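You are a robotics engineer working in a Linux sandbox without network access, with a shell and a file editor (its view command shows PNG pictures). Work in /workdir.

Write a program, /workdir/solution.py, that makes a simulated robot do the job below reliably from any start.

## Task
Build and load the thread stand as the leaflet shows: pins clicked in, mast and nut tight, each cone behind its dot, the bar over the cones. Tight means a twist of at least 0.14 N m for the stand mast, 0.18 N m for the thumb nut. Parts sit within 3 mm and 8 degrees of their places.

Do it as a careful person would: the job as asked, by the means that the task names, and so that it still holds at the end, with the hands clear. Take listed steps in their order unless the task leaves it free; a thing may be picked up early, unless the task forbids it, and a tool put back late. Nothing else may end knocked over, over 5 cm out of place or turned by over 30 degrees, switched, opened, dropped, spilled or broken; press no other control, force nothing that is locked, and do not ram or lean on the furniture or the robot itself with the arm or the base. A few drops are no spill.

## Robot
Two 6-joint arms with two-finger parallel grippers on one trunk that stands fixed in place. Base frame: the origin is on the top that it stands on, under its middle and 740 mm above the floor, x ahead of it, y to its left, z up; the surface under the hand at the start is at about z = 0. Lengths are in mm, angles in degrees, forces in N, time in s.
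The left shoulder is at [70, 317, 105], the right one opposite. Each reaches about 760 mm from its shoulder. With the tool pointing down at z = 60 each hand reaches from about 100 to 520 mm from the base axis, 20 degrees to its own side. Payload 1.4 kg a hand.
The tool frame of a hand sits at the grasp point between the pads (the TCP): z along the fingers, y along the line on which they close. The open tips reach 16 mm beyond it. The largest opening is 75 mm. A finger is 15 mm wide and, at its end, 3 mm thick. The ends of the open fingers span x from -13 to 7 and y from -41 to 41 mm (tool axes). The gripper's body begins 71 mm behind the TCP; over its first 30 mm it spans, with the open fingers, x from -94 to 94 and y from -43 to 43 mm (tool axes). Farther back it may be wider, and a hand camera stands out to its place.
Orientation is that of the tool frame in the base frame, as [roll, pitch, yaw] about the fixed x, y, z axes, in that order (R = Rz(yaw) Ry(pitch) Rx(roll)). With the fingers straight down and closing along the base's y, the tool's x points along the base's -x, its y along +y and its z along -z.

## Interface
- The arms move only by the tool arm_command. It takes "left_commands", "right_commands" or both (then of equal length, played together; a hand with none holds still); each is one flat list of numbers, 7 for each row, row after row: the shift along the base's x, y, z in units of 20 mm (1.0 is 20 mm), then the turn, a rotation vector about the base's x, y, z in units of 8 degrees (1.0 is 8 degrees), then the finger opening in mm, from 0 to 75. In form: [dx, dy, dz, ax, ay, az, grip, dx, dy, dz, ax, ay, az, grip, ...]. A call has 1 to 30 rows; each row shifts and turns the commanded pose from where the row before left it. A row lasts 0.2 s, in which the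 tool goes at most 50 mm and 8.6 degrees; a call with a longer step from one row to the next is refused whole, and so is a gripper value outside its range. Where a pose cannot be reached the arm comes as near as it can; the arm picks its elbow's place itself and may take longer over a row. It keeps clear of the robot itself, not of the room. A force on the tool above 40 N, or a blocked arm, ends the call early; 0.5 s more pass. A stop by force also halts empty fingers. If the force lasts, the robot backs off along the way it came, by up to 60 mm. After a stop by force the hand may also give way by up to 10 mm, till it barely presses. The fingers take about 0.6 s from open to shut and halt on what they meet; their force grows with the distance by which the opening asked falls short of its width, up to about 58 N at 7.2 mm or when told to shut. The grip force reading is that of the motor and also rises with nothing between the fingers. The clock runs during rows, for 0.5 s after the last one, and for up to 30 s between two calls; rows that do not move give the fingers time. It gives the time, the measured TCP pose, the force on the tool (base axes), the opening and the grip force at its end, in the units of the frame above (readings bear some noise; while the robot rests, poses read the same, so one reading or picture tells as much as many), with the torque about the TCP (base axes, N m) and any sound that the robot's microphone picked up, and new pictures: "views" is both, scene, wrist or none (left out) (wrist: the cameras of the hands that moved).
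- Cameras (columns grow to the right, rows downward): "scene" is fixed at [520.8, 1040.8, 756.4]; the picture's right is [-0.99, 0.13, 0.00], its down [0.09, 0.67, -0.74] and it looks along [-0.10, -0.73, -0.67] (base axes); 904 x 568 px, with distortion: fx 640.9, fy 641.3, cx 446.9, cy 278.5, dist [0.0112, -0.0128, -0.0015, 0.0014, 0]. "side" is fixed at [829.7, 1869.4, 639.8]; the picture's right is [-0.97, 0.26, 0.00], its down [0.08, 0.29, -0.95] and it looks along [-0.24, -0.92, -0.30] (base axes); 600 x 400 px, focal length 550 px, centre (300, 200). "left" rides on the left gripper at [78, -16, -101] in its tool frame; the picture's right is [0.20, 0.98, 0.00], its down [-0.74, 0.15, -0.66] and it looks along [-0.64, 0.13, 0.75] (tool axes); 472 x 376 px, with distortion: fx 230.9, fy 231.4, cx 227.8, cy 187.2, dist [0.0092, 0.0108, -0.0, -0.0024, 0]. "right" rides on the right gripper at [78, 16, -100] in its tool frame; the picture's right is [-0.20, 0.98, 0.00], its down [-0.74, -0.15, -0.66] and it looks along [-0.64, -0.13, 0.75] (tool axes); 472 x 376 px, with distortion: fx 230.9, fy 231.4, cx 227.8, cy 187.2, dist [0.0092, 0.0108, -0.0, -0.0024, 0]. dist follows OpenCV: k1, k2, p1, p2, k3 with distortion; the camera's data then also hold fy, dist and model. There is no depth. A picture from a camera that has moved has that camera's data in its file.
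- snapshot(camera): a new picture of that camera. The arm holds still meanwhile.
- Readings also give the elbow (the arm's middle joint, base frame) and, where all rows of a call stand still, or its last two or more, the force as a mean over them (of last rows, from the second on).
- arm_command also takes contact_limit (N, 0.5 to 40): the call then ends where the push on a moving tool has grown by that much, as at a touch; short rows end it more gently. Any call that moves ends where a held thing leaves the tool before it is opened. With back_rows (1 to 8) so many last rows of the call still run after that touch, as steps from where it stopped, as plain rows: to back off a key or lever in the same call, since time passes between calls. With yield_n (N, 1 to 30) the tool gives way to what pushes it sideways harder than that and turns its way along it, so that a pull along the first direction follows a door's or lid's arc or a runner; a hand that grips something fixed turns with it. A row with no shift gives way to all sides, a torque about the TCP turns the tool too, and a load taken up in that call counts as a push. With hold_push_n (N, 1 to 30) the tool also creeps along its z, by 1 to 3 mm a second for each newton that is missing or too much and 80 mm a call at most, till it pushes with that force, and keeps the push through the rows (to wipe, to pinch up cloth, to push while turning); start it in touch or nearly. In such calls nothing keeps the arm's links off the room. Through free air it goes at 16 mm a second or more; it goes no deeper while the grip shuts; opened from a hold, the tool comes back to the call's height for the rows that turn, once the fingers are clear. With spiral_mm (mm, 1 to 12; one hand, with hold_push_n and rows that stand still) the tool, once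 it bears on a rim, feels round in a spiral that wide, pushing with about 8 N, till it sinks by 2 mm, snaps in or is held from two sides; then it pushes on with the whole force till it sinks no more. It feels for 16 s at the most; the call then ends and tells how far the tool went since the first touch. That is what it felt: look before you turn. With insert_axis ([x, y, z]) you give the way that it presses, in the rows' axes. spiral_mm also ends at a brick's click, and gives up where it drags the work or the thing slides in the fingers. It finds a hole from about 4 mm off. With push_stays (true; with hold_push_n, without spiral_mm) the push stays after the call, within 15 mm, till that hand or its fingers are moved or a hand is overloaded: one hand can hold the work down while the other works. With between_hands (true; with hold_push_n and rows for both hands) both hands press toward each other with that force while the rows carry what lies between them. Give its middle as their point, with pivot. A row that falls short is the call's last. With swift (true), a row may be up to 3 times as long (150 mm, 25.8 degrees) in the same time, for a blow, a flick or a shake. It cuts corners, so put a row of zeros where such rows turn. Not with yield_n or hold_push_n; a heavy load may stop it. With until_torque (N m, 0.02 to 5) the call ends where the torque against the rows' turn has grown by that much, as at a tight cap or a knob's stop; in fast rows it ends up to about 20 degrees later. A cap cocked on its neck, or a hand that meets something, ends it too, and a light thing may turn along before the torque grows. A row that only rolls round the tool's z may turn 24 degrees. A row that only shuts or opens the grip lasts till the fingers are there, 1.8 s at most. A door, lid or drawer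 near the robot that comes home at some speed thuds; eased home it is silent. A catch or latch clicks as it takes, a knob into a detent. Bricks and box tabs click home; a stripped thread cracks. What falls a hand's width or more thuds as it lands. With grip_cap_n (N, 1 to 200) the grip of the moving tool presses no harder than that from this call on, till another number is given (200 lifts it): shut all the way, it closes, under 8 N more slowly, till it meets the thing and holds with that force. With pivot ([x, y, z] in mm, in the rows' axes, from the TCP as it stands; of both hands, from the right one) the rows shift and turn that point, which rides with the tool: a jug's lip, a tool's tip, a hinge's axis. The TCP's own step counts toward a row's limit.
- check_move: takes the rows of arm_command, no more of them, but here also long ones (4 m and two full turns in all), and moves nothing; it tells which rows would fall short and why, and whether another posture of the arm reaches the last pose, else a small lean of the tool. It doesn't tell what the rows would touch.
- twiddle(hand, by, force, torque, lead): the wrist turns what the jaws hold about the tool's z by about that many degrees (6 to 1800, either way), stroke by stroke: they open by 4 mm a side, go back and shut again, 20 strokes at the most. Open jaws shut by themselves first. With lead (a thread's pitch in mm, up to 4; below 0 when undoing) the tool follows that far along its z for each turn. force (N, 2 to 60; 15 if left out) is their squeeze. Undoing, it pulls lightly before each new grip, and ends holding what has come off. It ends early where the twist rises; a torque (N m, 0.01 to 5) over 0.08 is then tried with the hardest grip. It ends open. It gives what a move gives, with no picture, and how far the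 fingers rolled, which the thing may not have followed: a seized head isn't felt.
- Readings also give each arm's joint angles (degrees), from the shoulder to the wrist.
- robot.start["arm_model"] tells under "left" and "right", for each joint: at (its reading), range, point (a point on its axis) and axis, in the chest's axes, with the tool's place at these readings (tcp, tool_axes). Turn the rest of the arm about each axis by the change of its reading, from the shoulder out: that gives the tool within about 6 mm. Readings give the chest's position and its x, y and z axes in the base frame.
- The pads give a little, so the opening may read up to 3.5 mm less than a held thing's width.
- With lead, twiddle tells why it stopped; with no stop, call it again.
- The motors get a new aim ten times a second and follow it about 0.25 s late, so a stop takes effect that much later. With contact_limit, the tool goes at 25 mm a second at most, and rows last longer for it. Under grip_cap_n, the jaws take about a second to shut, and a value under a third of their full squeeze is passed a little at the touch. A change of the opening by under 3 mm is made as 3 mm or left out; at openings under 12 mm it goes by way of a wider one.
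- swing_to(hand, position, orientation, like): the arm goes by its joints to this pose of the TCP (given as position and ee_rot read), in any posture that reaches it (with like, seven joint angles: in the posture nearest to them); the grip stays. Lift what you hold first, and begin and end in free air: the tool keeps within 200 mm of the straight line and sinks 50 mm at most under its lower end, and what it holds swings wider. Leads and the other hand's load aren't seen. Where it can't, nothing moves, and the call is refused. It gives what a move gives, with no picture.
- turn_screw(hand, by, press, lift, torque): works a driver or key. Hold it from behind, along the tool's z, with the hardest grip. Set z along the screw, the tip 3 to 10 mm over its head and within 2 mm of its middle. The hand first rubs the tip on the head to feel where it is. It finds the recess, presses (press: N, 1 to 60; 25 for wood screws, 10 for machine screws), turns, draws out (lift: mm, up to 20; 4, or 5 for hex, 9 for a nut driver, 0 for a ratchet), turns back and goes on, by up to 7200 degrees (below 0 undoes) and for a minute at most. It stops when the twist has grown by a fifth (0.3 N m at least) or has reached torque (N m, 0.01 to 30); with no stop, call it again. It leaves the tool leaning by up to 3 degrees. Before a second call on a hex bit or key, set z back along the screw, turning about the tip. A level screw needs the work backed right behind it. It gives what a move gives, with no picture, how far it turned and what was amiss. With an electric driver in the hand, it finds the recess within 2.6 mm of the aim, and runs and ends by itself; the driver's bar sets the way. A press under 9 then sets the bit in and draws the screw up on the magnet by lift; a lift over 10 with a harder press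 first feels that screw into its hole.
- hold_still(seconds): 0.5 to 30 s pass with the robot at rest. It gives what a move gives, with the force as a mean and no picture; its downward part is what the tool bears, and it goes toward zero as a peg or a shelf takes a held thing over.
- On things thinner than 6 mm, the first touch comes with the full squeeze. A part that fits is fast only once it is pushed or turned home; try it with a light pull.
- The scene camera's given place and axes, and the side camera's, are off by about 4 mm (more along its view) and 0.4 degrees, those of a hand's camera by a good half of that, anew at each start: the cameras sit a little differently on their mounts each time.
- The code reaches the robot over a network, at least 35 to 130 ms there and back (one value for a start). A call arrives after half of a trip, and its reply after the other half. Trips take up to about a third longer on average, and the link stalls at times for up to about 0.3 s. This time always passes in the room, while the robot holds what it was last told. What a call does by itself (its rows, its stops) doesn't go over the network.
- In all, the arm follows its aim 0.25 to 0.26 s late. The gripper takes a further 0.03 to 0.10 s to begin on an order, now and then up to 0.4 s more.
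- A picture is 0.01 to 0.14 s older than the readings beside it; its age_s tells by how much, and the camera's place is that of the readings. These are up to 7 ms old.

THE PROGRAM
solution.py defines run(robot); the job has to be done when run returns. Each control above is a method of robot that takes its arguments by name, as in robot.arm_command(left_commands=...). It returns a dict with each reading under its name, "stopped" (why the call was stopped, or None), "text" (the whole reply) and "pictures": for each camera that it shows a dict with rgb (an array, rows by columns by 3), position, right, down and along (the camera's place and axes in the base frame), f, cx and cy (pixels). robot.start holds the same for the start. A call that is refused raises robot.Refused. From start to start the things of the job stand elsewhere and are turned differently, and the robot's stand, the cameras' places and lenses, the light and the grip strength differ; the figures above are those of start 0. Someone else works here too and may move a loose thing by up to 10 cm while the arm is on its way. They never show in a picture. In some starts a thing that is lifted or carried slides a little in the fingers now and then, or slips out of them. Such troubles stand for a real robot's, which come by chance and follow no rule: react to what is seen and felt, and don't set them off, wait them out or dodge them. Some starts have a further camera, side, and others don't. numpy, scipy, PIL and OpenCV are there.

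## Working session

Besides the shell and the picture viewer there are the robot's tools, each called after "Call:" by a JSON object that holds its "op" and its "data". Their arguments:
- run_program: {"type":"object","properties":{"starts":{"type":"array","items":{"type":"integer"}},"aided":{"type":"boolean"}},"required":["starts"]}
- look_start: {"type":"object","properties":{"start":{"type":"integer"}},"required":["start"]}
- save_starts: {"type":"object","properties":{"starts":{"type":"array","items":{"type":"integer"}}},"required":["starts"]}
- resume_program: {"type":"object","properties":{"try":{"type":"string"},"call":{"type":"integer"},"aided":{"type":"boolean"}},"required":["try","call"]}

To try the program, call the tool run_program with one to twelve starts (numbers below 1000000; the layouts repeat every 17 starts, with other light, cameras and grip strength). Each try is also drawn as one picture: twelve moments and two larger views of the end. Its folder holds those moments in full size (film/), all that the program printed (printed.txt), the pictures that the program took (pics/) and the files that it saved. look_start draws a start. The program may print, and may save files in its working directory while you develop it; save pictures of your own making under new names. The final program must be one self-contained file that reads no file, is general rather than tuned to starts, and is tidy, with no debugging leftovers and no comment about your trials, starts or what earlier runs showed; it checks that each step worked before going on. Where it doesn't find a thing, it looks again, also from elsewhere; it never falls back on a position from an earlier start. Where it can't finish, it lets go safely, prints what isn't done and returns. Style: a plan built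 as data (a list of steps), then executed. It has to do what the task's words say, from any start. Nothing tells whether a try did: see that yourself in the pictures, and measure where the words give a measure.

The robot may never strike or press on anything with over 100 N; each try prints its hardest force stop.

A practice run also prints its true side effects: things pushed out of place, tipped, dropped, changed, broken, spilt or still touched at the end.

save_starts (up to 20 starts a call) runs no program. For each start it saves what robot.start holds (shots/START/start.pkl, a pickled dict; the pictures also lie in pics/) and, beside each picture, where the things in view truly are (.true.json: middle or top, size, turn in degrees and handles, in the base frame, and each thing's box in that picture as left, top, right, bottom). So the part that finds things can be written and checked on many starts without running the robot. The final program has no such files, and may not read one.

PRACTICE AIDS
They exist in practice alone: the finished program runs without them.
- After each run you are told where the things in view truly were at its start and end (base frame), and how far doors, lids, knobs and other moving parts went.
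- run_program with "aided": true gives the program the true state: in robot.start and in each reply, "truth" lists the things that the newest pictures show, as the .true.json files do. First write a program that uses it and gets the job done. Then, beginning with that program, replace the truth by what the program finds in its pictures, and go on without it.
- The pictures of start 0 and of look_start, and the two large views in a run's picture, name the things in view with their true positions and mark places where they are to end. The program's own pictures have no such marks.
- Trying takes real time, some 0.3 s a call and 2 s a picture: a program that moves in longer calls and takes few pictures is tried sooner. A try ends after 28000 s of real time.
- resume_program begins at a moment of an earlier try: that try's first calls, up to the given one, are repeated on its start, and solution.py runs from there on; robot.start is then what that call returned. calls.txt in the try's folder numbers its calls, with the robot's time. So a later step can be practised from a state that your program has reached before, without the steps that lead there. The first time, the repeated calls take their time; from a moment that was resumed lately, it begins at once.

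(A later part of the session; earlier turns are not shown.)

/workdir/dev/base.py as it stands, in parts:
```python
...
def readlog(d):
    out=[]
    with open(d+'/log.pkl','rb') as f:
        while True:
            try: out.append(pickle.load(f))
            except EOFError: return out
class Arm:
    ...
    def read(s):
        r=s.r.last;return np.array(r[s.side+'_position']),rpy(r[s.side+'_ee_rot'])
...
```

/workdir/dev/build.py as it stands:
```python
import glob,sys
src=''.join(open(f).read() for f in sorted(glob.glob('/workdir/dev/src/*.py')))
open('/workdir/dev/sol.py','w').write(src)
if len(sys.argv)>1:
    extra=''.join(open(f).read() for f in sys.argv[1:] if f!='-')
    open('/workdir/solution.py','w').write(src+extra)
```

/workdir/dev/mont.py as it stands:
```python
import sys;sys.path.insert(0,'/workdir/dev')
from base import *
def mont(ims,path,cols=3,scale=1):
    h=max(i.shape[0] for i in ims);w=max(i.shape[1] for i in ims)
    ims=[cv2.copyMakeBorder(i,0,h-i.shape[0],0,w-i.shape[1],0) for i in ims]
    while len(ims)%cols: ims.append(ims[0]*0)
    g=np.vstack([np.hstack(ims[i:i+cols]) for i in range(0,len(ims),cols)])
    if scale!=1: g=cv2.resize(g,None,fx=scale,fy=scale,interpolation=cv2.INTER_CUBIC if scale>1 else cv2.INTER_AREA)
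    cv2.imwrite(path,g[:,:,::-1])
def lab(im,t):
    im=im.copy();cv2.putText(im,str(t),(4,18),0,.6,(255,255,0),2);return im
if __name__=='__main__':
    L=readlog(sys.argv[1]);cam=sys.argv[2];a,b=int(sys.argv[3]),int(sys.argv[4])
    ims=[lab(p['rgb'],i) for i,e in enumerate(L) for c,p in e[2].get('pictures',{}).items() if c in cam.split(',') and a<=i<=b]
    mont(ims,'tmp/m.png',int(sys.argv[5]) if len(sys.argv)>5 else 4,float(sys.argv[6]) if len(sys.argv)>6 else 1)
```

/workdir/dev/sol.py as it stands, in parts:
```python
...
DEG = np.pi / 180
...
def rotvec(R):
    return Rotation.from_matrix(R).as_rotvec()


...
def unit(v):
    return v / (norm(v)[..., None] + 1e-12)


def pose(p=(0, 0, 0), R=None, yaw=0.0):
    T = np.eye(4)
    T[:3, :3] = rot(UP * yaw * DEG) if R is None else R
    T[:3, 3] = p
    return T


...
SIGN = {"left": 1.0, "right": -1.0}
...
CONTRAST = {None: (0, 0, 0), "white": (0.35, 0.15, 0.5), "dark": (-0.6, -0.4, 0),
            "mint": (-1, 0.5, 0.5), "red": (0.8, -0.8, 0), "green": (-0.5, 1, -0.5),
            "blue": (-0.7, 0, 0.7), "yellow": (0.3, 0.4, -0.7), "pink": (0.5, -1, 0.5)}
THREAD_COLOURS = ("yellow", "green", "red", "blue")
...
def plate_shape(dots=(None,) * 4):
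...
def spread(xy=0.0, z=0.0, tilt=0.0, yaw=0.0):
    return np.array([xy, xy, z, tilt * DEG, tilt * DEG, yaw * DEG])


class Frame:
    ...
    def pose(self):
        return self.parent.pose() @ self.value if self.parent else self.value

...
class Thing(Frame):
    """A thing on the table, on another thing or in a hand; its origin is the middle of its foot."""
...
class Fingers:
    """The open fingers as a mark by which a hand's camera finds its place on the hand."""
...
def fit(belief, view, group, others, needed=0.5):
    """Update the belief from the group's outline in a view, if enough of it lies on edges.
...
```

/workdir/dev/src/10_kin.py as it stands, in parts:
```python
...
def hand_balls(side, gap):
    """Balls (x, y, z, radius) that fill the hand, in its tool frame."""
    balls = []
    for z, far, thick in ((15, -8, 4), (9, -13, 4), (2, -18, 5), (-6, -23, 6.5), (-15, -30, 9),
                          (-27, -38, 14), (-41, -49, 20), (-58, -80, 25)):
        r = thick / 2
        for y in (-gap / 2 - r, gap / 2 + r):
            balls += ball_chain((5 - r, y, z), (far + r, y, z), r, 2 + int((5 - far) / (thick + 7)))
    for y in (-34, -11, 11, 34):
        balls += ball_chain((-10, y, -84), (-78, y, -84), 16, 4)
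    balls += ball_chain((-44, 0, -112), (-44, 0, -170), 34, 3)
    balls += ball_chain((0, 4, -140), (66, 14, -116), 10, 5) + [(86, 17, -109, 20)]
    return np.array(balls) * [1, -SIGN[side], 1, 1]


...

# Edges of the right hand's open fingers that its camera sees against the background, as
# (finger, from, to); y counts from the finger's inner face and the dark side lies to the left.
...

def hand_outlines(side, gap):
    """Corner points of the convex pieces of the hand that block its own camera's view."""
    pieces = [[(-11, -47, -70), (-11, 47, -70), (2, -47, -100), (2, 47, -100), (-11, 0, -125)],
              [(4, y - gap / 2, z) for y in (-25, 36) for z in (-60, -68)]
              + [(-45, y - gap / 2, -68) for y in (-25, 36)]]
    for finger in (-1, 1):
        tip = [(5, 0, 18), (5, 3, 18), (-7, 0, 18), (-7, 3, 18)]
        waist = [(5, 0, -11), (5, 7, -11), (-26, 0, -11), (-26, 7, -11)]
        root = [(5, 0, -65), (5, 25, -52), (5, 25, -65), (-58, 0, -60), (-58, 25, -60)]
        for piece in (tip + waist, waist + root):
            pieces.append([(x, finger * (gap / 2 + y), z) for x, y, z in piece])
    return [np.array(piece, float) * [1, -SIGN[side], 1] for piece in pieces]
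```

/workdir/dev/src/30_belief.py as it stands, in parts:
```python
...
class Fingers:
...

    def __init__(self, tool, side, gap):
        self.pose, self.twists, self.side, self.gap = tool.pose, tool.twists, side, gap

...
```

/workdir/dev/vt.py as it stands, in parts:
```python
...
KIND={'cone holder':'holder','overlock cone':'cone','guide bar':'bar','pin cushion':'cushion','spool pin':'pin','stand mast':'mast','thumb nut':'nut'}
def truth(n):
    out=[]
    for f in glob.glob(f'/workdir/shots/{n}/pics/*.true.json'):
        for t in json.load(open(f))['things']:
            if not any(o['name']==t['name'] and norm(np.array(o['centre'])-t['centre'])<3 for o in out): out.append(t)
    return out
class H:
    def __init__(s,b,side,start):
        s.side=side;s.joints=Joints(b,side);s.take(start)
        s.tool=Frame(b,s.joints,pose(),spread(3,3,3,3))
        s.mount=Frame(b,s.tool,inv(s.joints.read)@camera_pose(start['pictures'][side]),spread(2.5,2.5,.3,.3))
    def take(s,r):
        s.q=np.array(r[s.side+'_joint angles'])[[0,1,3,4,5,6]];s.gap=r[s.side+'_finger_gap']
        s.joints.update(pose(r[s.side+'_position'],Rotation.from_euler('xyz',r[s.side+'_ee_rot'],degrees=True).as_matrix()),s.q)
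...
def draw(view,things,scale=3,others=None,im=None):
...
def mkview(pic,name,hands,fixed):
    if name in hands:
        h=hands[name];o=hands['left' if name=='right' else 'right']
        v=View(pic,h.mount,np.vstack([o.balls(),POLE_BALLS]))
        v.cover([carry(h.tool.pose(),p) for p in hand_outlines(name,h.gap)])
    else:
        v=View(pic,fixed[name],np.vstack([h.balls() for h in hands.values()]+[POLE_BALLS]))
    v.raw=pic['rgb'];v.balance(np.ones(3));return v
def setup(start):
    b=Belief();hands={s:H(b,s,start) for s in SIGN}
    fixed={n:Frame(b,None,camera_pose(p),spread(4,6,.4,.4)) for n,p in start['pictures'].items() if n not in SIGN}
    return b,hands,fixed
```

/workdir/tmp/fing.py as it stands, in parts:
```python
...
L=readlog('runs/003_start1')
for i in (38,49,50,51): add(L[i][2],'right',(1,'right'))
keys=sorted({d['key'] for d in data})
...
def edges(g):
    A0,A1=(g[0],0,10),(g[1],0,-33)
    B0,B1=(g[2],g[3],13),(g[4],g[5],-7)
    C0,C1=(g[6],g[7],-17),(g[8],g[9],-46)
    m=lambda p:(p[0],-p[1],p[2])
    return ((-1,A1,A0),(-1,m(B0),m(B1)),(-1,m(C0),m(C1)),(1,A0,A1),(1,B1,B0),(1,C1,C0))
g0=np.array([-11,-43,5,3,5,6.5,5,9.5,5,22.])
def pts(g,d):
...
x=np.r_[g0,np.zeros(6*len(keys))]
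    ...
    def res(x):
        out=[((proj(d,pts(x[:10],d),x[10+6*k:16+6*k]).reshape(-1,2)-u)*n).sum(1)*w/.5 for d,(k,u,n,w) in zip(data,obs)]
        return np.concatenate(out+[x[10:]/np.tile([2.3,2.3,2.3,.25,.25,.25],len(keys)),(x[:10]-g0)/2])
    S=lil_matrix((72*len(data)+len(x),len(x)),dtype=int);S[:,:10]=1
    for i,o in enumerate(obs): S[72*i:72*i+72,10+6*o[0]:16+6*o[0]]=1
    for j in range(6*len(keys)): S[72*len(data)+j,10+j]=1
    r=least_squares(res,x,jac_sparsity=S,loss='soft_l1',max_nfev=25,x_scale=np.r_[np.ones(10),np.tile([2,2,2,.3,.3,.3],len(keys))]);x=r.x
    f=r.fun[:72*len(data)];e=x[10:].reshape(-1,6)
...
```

```bash
cd /workdir && python3 - <<'EOF'
s=open('tmp/fing.py').read()
s=s.replace("A0,A1=(g[0],0,10),(g[1],0,-33)","A0,A1=(g[0],g[10],6),(g[1],g[11],-30)").replace("(-1,A1,A0)","(-1,m(A1),m(A0))")
s=s.replace("g0=np.array([-11,-43,5,3,5,6.5,5,9.5,5,22.])","g0=np.array([-14,-41,5,3,5,6.5,5,9.5,5,22.,0,0])")
s=s.replace("x[:10]","x[:12]").replace("10+6*","12+6*").replace("16+6*","18+6*").replace("x[10:]","x[12:]").replace("S[:,:10]","S[:,:12]").replace(",10+j]",",12+j]").replace("np.ones(10)","np.ones(12)")
s=s.replace("[2.3,2.3,2.3,.25,.25,.25]","[2,2,4,.25,.25,.25]").replace("(x[:12]-g0)/2","(x[:12]-g0)/4")
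s=s.replace("for i in (38,49,50,51): add","for i in (38,49,50,51,50,51,50,51,50,51): add").replace("max_nfev=25","max_nfev=60")
s+="""
print(np.corrcoef(e.T))
for i in (-2,-1): print((r.fun[72*(len(data)+i):][:72]*.5).reshape(6,12))
"""
open('tmp/fing.py','w').write(s)
EOF
time python3 tmp/fing.py
```

```text
[  77.37   15.58 -100.85] [0.62 0.75 0.89]
9 [-15.68 -48.36   4.75   3.63   4.76   7.14   4.91  10.21   4.79  22.48   0.11   2.09] med 0.14835635917660409 [ 0.73 -0.28 -0.12 -0.03 -0.01  0.03] [1.81 1.13 3.25 0.31 0.24 0.15]
6 [-15.33 -48.05   5.02   3.51   4.96   7.06   5.12  10.03   4.97  22.32   0.13   2.27] med 0.13028488624371384 [ 0.76 -0.18 -0.4  -0.01 -0.    0.03] [1.8  1.27 3.34 0.15 0.15 0.13]
4 [-15.23 -47.71   5.05   3.51   4.95   7.09   5.22   9.96   5.12  22.19   0.14   2.23] med 0.12648344714276177 [ 0.74 -0.16 -0.51 -0.01  0.    0.02] [1.8  1.27 3.33 0.15 0.12 0.13]
2.5 [-14.96 -47.73   5.11   3.47   5.     7.07   5.18  10.     5.05  22.28   0.09   2.25] med 0.07621670211303037 [ 0.71 -0.17 -0.54 -0.02  0.01  0.02] [1.8  1.28 3.33 0.15 0.1  0.13]
2 [-15.14 -47.69   5.11   3.48   5.04   7.05   5.2   10.     5.23  22.11   0.14   2.24] med 0.050592902422486846 [ 0.72 -0.17 -0.55 -0.01  0.01  0.02] [1.78 1.27 3.33 0.15 0.1  0.13]
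[np.float64(0.25), np.float64(0.08), np.float64(0.25), np.float64(0.08)]
per edge [[ 0.01  0.01  0.01  0.01  0.01  0.    0.   -0.01 -0.   -0.02  0.    0.24]
 [-0.   -0.   -0.    0.   -0.01  0.01 -0.   -0.    0.   -0.    0.    0.01]
 [-0.   -0.01 -0.01  0.   -0.01 -0.    0.    0.    0.   -0.01  0.04 -0.01]
 [ 0.23 -0.   -0.06 -0.04 -0.01 -0.01 -0.01 -0.    0.   -0.    0.01  0.03]
 [-0.01 -0.01 -0.   -0.01 -0.    0.01 -0.01 -0.01 -0.02  0.01 -0.01 -0.  ]
 [ 0.01  0.01 -0.    0.    0.   -0.   -0.02  0.01  0.01 -0.    0.01 -0.01]]
[0.33 1.41 0.58 0.11 0.07 0.12] [ 0.91  0.6  -3.82 -0.33 -0.19  0.25]
[[ 1.    0.02 -0.18 -0.11  0.35  0.14]
 [ 0.02  1.   -0.08  0.01  0.1   0.14]
 [-0.18 -0.08  1.    0.18  0.18  0.09]
 [-0.11  0.01  0.18  1.    0.38  0.02]
 [ 0.35  0.1   0.18  0.38  1.    0.2 ]
 [ 0.14  0.14  0.09  0.02  0.2   1.  ]]
[[-1.22 -0.23  0.02  0.01  0.01  0.01 -0.25 -0.25 -0.25 -0.26 -0.01  0.24]
 [-0.27  0.23  0.23  0.23 -0.01 -0.01 -0.01 -0.01 -0.01 -0.01 -0.01  0.24]
 [ 0.21 -0.04  0.21  0.21 -0.04 -0.03  0.22 -0.03 -0.28 -0.27  0.23 -0.27]
 [ 0.21 -1.79 -2.54 -0.04  0.21  0.21 -0.04 -0.04 -0.04  0.21  0.21  0.46]
 [-0.03  0.22 -0.03 -0.03 -0.03 -0.03 -0.03 -0.03 -0.28  0.22 -0.03 -0.04]
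 [-0.04 -0.03 -0.28 -0.03 -0.03 -0.27 -0.02 -0.27  0.23 -0.01  0.24 -0.01]]
[[ 0.03  0.03  0.02  0.02 -0.24  0.   -0.   -0.01 -0.01 -0.02 -0.27 -0.53]
 [-0.   -0.25 -0.   -0.25 -0.25 -0.25 -0.   -0.   -0.25 -0.25 -0.   -0.  ]
 [-0.03 -0.03 -0.03 -0.03 -0.03 -0.04 -0.04 -0.04 -0.29 -0.04  0.21 -0.29]
 [ 1.45 -0.05 -0.3  -0.05  0.21 -0.04  0.   -0.79 -0.04 -0.04 -0.03 -2.03]
 [-0.04 -0.29 -0.04 -0.04 -0.29  0.21 -0.04  0.21 -0.29 -0.04 -0.04 -0.04]
 [ 0.14  0.15 -0.09 -0.33  0.18 -0.07  0.19  0.2  -0.29  0.21 -0.28 -0.03]]
real	0m31.780s
user	0m31.713s
sys	0m0.225s
```

```bash
cd /workdir && python3 - <<'EOF'
s=open('dev/src/10_kin.py').read()
a=s.index("# Edges of the right hand's open fingers");b=s.index("def hand_outlines")
s=s[:a]+'''# Edges of a finger that the hand's camera sees against the background, from end to end, with the
# finger to their right; y counts outward from its pad.
FINGER_EDGES = (((-16.0, 0.2, 5), (-45.9, 2.1, -28)), ((5.0, 7.0, -7), (5.1, 3.5, 13)),
                ((5.2, 22.1, -46), (5.2, 10.0, -17)))


'''+s[b:]
s=s.replace("pieces = [[(-11, -47, -70), (-11, 47, -70), (2, -47, -100), (2, 47, -100), (-11, 0, -125)],",
"pieces = [[(x, y, z) for x, z in ((-45, -72), (-8, -72), (0, -112)) for y in (-47, 47)],")
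s=s.replace("waist = [(5, 0, -11), (5, 7, -11), (-26, 0, -11), (-26, 7, -11)]","waist = [(5, 0, -11), (5, 7.5, -11), (-30, 1, -11), (-30, 7.5, -11)]")
s=s.replace("root = [(5, 0, -65), (5, 25, -52), (5, 25, -65), (-58, 0, -60), (-58, 25, -60)]","root = [(5, 3, -65), (5, 25, -52), (5, 25, -65), (-75, 4, -60), (-58, 25, -60)]")
s=s.replace("tip = [(5, 0, 18), (5, 3, 18), (-7, 0, 18), (-7, 3, 18)]","tip = [(5, 0, 18), (5, 3, 18), (-5, 0, 18), (-5, 3, 18)]")
s=s.replace("""((15, -8, 4), (9, -13, 4), (2, -18, 5), (-6, -23, 6.5), (-15, -30, 9),
                          (-27, -38, 14), (-41, -49, 20), (-58, -80, 25))""","""((15, -8, 4), (9, -13, 4), (2, -19, 5), (-6, -26, 6.5), (-15, -34, 9),
                          (-27, -45, 14), (-41, -58, 20), (-58, -80, 25))""")
open('dev/src/10_kin.py','w').write(s)
s=open('dev/src/30_belief.py').read()
a=s.index("    def __init__(self, tool, side, gap):")
s=s[:a]+'''    def __init__(self, tool, gap):
        self.pose, self.twists, self.gap = tool.pose, tool.twists, gap

    def outline(self, eye, step):
        rows = []
        for finger, (a, b) in itertools.product((-1, 1), FINGER_EDGES):
            points = (np.linspace(a, b, 16) + (0, self.gap / 2, 0)) * (1, finger, 1)
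            tangent = unit(points[-1] - points[0])
            outward = finger * unit(np.cross(points[0] - eye, tangent))
            rows += [np.r_[p, tangent, outward, CONTRAST["dark"], 0] for p in points]
        return np.array(rows)


'''
open('dev/src/30_belief.py','w').write(s)
EOF
sed -i 's/spread(2.5,2.5,.3,.3)/spread(2,3.5,.25,.25)/' dev/vt.py
cat > tmp/t2.py <<'EOF'
import sys;sys.path.insert(0,'/workdir/dev')
from vt import *
L=readlog('runs/004_start1')
def crop(i,x,y,w=120,h=120):
    p=list(L[i][2]['pictures'].values())[0]['rgb'];x=int(x);y=int(y)
    c=p[max(0,y-h//2):y+h//2,max(0,x-w//2):x+w//2]
    return lab(cv2.resize(c,None,fx=4,fy=4,interpolation=cv2.INTER_CUBIC)[::-1,::-1],i)
k=1/.8
ims=[crop(3,190*k,92*k),crop(4,178*k,90*k),crop(5,172*k,88*k),crop(9,184*k,95*k),crop(21,170*k,86*k),crop(17,270*k,50*k),crop(28,168*k,88*k),crop(15,175*k,130*k),crop(17,165*k,95*k),crop(25,165*k,60*k),crop(12,165*k,50*k),crop(28,335*k,110*k)]
mont(ims,'tmp/m.png',4)
EOF
python3 dev/build.py; python3 tmp/t2.py
```

```text
(no output)
```

View /workdir/tmp/m.png

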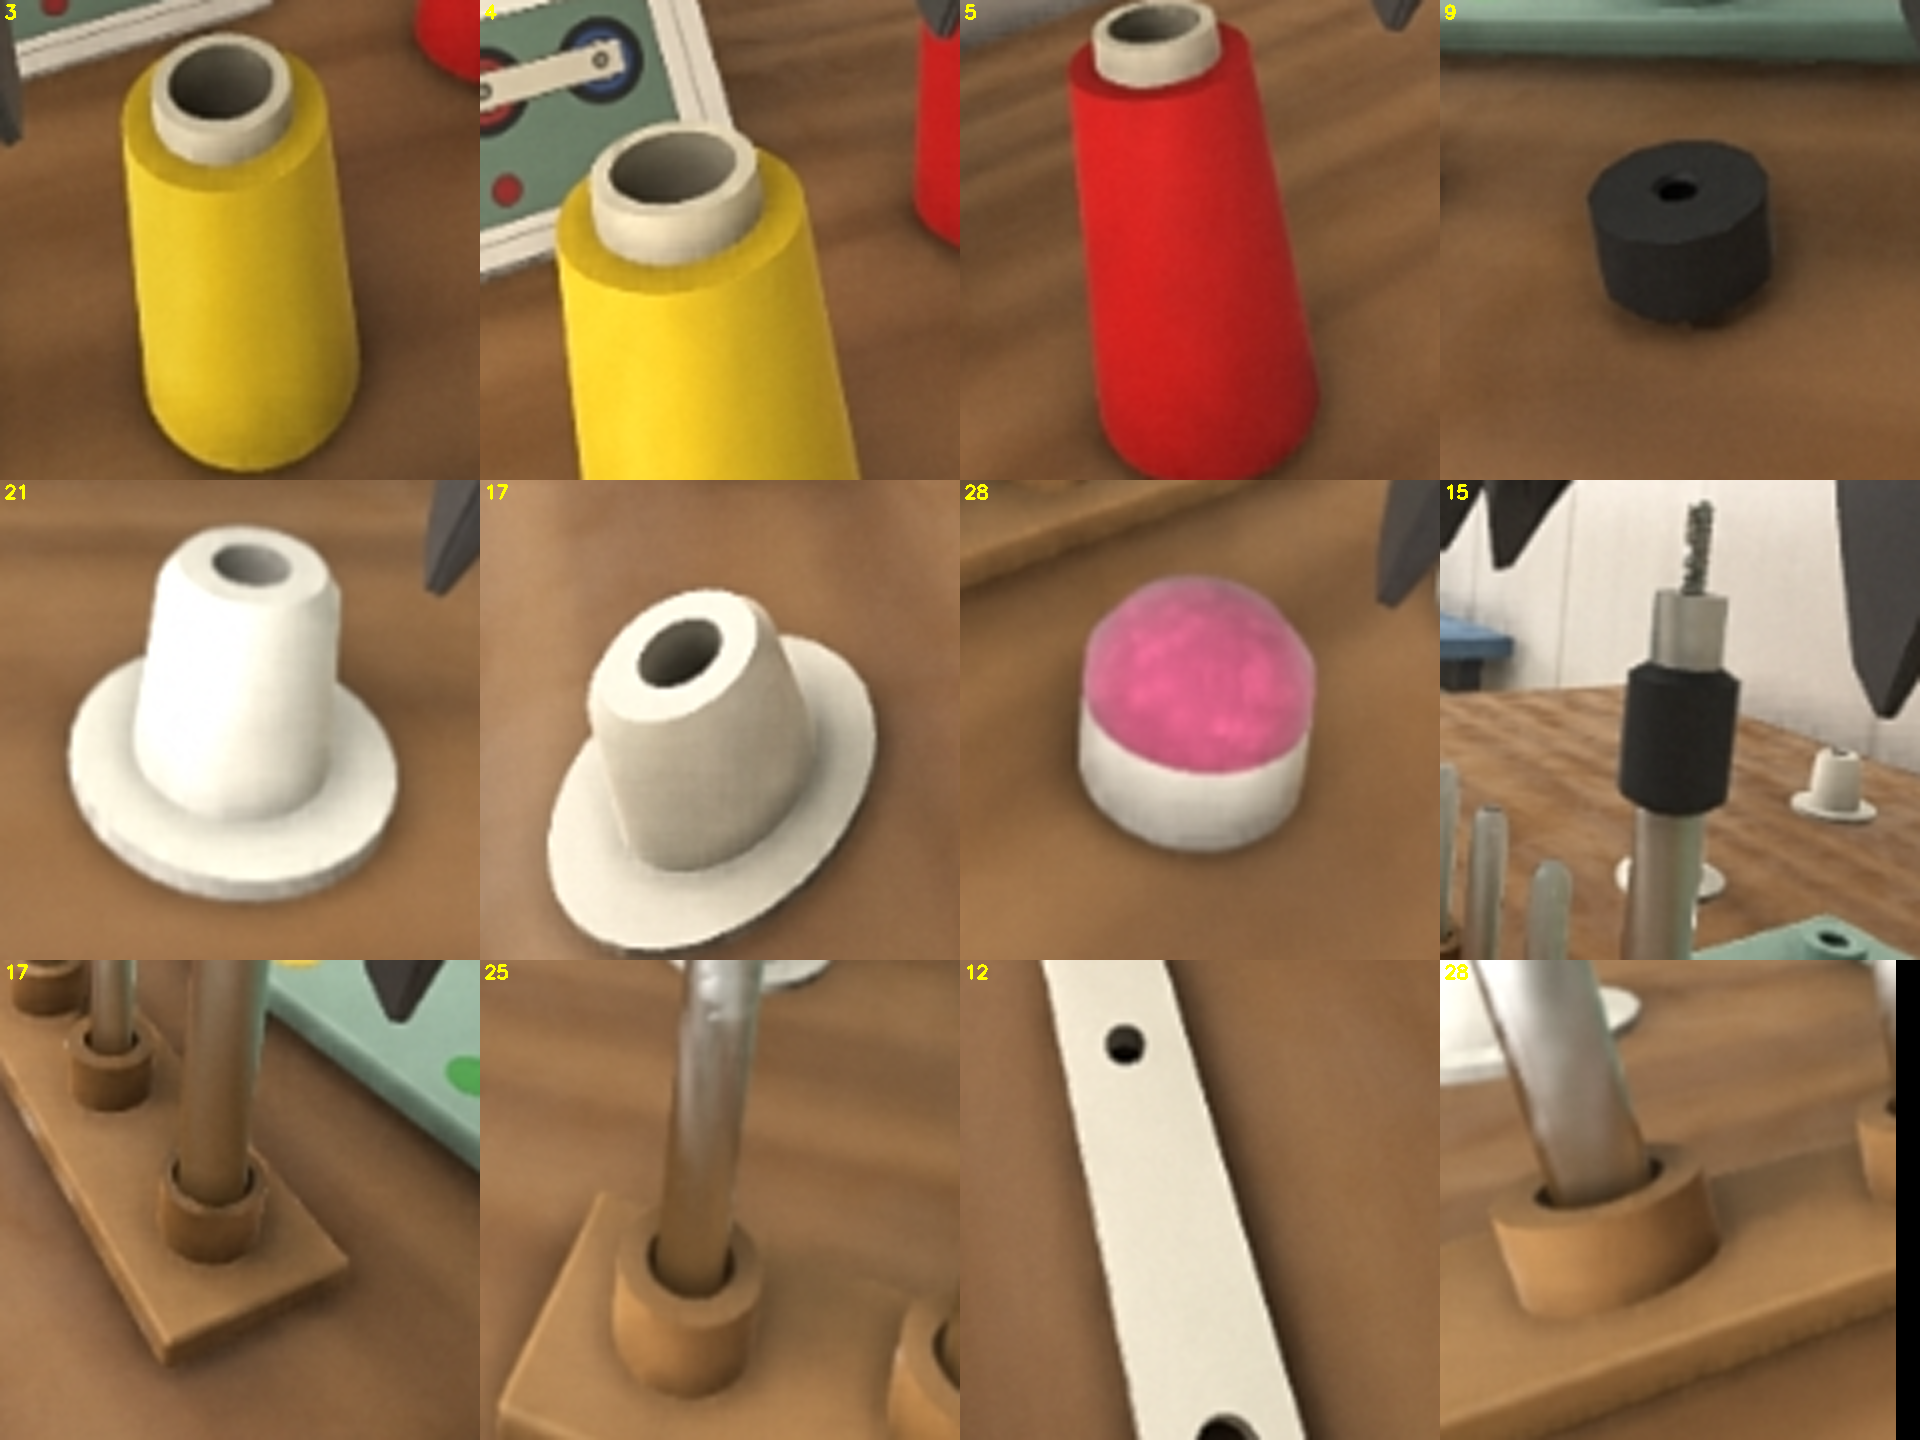

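```bash
cd /workdir && cat > tmp/t3.py <<'EOF'
import sys;sys.path.insert(0,'/workdir/dev')
from vt import *
import sol
TR=truth(1)
def world(start):
    b,hands,fixed=setup(start);things=[]
    cols={(429,-355):'yellow',(328,-342):'green',(526,-469):'red',(329,-438):'blue'}
    for t in TR:
        k=KIND[t['name']];c=t['centre']
        things.append(Thing(b,k,None,pose((c[0],c[1],t['foot_top_z'][0]),yaw=t['yaw']+90 if k=='bar' else 0),spread(.4 if k not in('pin','mast') else .5,.1,.1,.4 if k=='bar' else 0),cols.get((int(c[0]),int(c[1])))))
    pl=Thing(b,'plate',None,pose((430,-103.8,0)),spread(2,.1,.02,2));pl.shape=plate_shape(THREAD_COLOURS);things.insert(0,pl)
    things.append(Thing(b,'rack',None,pose((294.5,62,0),yaw=-7.8),spread(1,.1,.02,.5)))
    return b,hands,fixed,things
def passlog(d,show=(),store=None,verbose=True):
    L=readlog(d);b,hands,fixed,things=world(L[0][2]);ims=[]
    for i,e in enumerate(L):
        r=e[2]
        if 'left_position' in r:
            for h in hands.values(): h.take(r)
        for n,p in r.get('pictures',{}).items():
            t0=time.time();v=mkview(p,n,hands,fixed)
            if i==0 and n in SIGN:
                s=fit(b,v,[Fingers(hands[n].tool,hands[n].gap)],[])
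                if verbose: print('fingers',s,hands[n].mount.value[:3,3])
            big=[t for t in things if t.kind not in('rack','pin','mast')]
            s=fit(b,v,big,things,.3)
            if verbose: print(i,n,'%.2fs'%(time.time()-t0),' '.join(f'{t.kind}:{a}/{c:.2f}' for t,(a,c) in zip(big,s) if a), hands[n].tool.value[:3,3] if n in SIGN else '',rotvec(hands[n].tool.value[:3,:3])/DEG if n in SIGN else '')
            v.frozen=v.pose()
            if store is not None and sum(a*c for a,c in s)>60: store.append((v,things))
            if i in show: ims.append(lab(draw(v,things,2),f'{i} {n}'))
    return ims,things
if __name__=='__main__':
    ims,th=passlog('runs/004_start1',(4,8,13,17))
    mont(ims,'tmp/m.png',2)
EOF
time python3 tmp/t3.py
```

```text
0 scene 0.21s plate:384/0.91 holder:44/0.95 cone:47/0.64 holder:45/1.00 cone:62/0.77 holder:39/0.90 cone:29/0.86 holder:45/1.00 cone:48/0.77 bar:140/0.94 cushion:34/0.88 nut:30/0.70  
fingers [(96, np.float64(0.9791666666666666))] [  78.33   15.47 -102.96]
0 right 0.50s plate:202/0.91 cone:64/0.84 cone:73/0.64 cone:10/1.00 cone:26/1.00 [ 0.16 -0.29  2.62] [-0.44 -1.74  2.98]
fingers [(96, np.float64(1.0))] [  76.75  -16.16 -102.35]
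0 left 0.20s holder:55/1.00 holder:6/1.00 [ 0.37 -0.05 -1.  ] [-1.83  1.1  -0.7 ]
0 side 0.12s plate:113/0.65 holder:36/0.78 cone:31/0.71 holder:36/0.83 cone:39/0.67 holder:34/0.76 cone:12/0.75 cone:32/0.47 bar:52/0.42 cushion:17/0.94 nut:26/0.73  
3 right 0.15s plate:97/0.96 cone:91/0.66 cone:15/0.33 cone:32/1.00 cone:50/0.56 [0.62 0.39 2.23] [-0.29 -1.76  2.91]
4 right 0.12s plate:39/0.74 cone:90/0.51 cone:42/0.98 cone:1/0.00 [0.65 0.41 1.85] [-0.31 -1.78  2.94]
5 right 0.11s cone:92/0.74 [0.49 0.91 2.92] [-0.42 -1.62  2.89]
7 right 0.12s plate:346/0.89 holder:2/0.50 cone:19/0.79 cushion:1/1.00 nut:43/0.33 [0.62 1.15 1.65] [-0.02 -1.8   2.72]
8 right 0.13s plate:300/0.91 cone:2/0.00 holder:8/0.25 bar:1/1.00 nut:52/0.29 [0.7  1.09 1.08] [ 0.27 -1.85  2.61]
9 right 0.12s plate:302/0.84 holder:2/0.00 bar:1/0.00 nut:57/0.21 [0.81 1.32 1.37] [ 0.46 -1.79  2.45]
11 right 0.13s plate:146/0.97 holder:12/0.50 cone:20/0.00 bar:142/0.94 cushion:16/0.19 nut:36/0.53 [1.68 2.8  1.27] [ 0.17 -1.55  2.33]
12 right 0.13s plate:127/0.88 holder:53/0.47 holder:29/0.86 holder:10/0.00 bar:172/0.88 cushion:25/0.16 nut:8/0.12 [1.65 3.18 1.29] [ 0.28 -1.37  2.2 ]
13 right 0.13s plate:200/0.93 holder:8/0.88 cone:20/0.90 holder:54/0.67 cone:51/0.49 bar:169/0.93 cushion:14/0.64 nut:37/0.30 [1.21 3.19 0.64] [ 0.24 -1.27  2.08]
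15 right 0.15s plate:272/0.80 holder:13/0.54 holder:7/0.29 holder:38/0.63 holder:47/0.68 cushion:32/0.47 [1.15 3.24 0.28] [ 0.18 -1.21  2.12]
16 right 0.11s plate:183/0.85 holder:9/0.00 holder:38/0.68 holder:46/0.70 cushion:23/0.61 [1.07 3.23 0.19] [ 0.13 -1.17  2.15]
17 right 0.12s plate:244/0.82 holder:12/0.83 holder:65/0.46 holder:49/0.65 cushion:27/0.59 nut:40/0.25 [0.91 3.17 0.26] [ 0.12 -1.16  2.23]
20 left 0.12s plate:70/0.79 holder:68/0.87 holder:46/0.85 [ 0.56 -0.33 -0.52] [-2.22  1.09 -0.6 ]
21 left 0.11s plate:59/0.69 holder:86/0.94 holder:32/0.75 [ 0.84 -0.61 -0.58] [-2.23  1.09 -0.34]
22 left 0.11s plate:63/0.68 holder:73/0.93 holder:10/0.40 [ 0.57 -0.34 -0.83] [-2.24  1.06 -0.35]
24 left 0.11s plate:181/0.92 holder:53/0.89 [ 0.66  0.6  -0.44] [-2.18  1.12 -0.57]
25 left 0.10s plate:105/0.85 holder:48/0.88 holder:42/0.86 [-2.64 -0.81 -0.14] [-1.68  0.25 -0.42]
27 left 0.12s plate:158/0.85 holder:30/0.77 cone:23/0.87 holder:34/0.97 cone:7/1.00 cone:8/0.75 cushion:55/0.58 nut:31/0.29 [-1.99  1.13 -0.13] [-1.4   0.46 -0.69]
28 left 0.12s plate:192/0.73 holder:9/0.56 cone:51/0.51 holder:48/0.92 cone:6/1.00 cone:31/0.32 bar:40/0.78 cushion:64/0.47 nut:31/0.42 [-1.73  2.1   0.21] [-1.23  0.56 -0.87]
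32 scene 0.13s plate:304/0.86 cone:8/0.25 holder:45/1.00 cone:10/0.30 holder:13/0.08 cone:55/0.80 holder:45/1.00 cone:15/0.40 bar:145/0.93 cushion:34/0.94 nut:30/0.73  
32 right 0.12s plate:261/0.90 holder:41/0.54 cone:29/0.45 holder:34/0.62 cone:1/0.00 [1.93 2.17 0.18] [ 0.37 -0.88  2.38]
33 left 0.13s plate:333/0.87 holder:32/1.00 cone:44/0.61 holder:38/0.92 cone:31/0.61 cone:41/0.49 cone:33/0.52 bar:116/0.92 nut:22/0.59 [-1.43  1.34 -1.17] [-0.57  0.41 -1.04]
35 left 0.13s plate:333/0.88 holder:32/1.00 cone:44/0.59 holder:38/0.92 cone:30/0.63 cone:41/0.54 cone:33/0.52 bar:116/0.94 nut:22/0.68 [-1.37  1.52 -1.5 ] [-0.53  0.38 -1.08]
37 left 0.13s plate:333/0.87 holder:32/1.00 cone:44/0.59 holder:38/0.92 cone:30/0.67 cone:41/0.49 cone:33/0.52 bar:116/0.96 nut:22/0.59 [-1.31  1.62 -1.67] [-0.51  0.36 -1.09]
38 scene 0.13s plate:296/0.84 holder:5/0.80 cone:9/0.44 holder:45/1.00 cone:31/0.68 holder:3/1.00 cone:4/0.25 holder:45/1.00 cone:44/0.59 bar:154/0.94 cushion:34/0.94 nut:30/0.70  
38 left 0.12s plate:155/0.87 cone:46/0.63 cone:39/0.67 cone:43/0.53 cone:33/0.64 bar:27/1.00 [-1.44  1.32 -1.77] [-0.41  0.35 -1.11]
40 left 0.12s plate:150/0.86 cone:46/0.63 cone:38/0.74 cone:43/0.51 cone:33/0.61 bar:25/1.00 [-1.51  1.24 -1.94] [-0.4   0.34 -1.1 ]
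real	0m5.012s
user	0m9.554s
sys	0m0.123s
```

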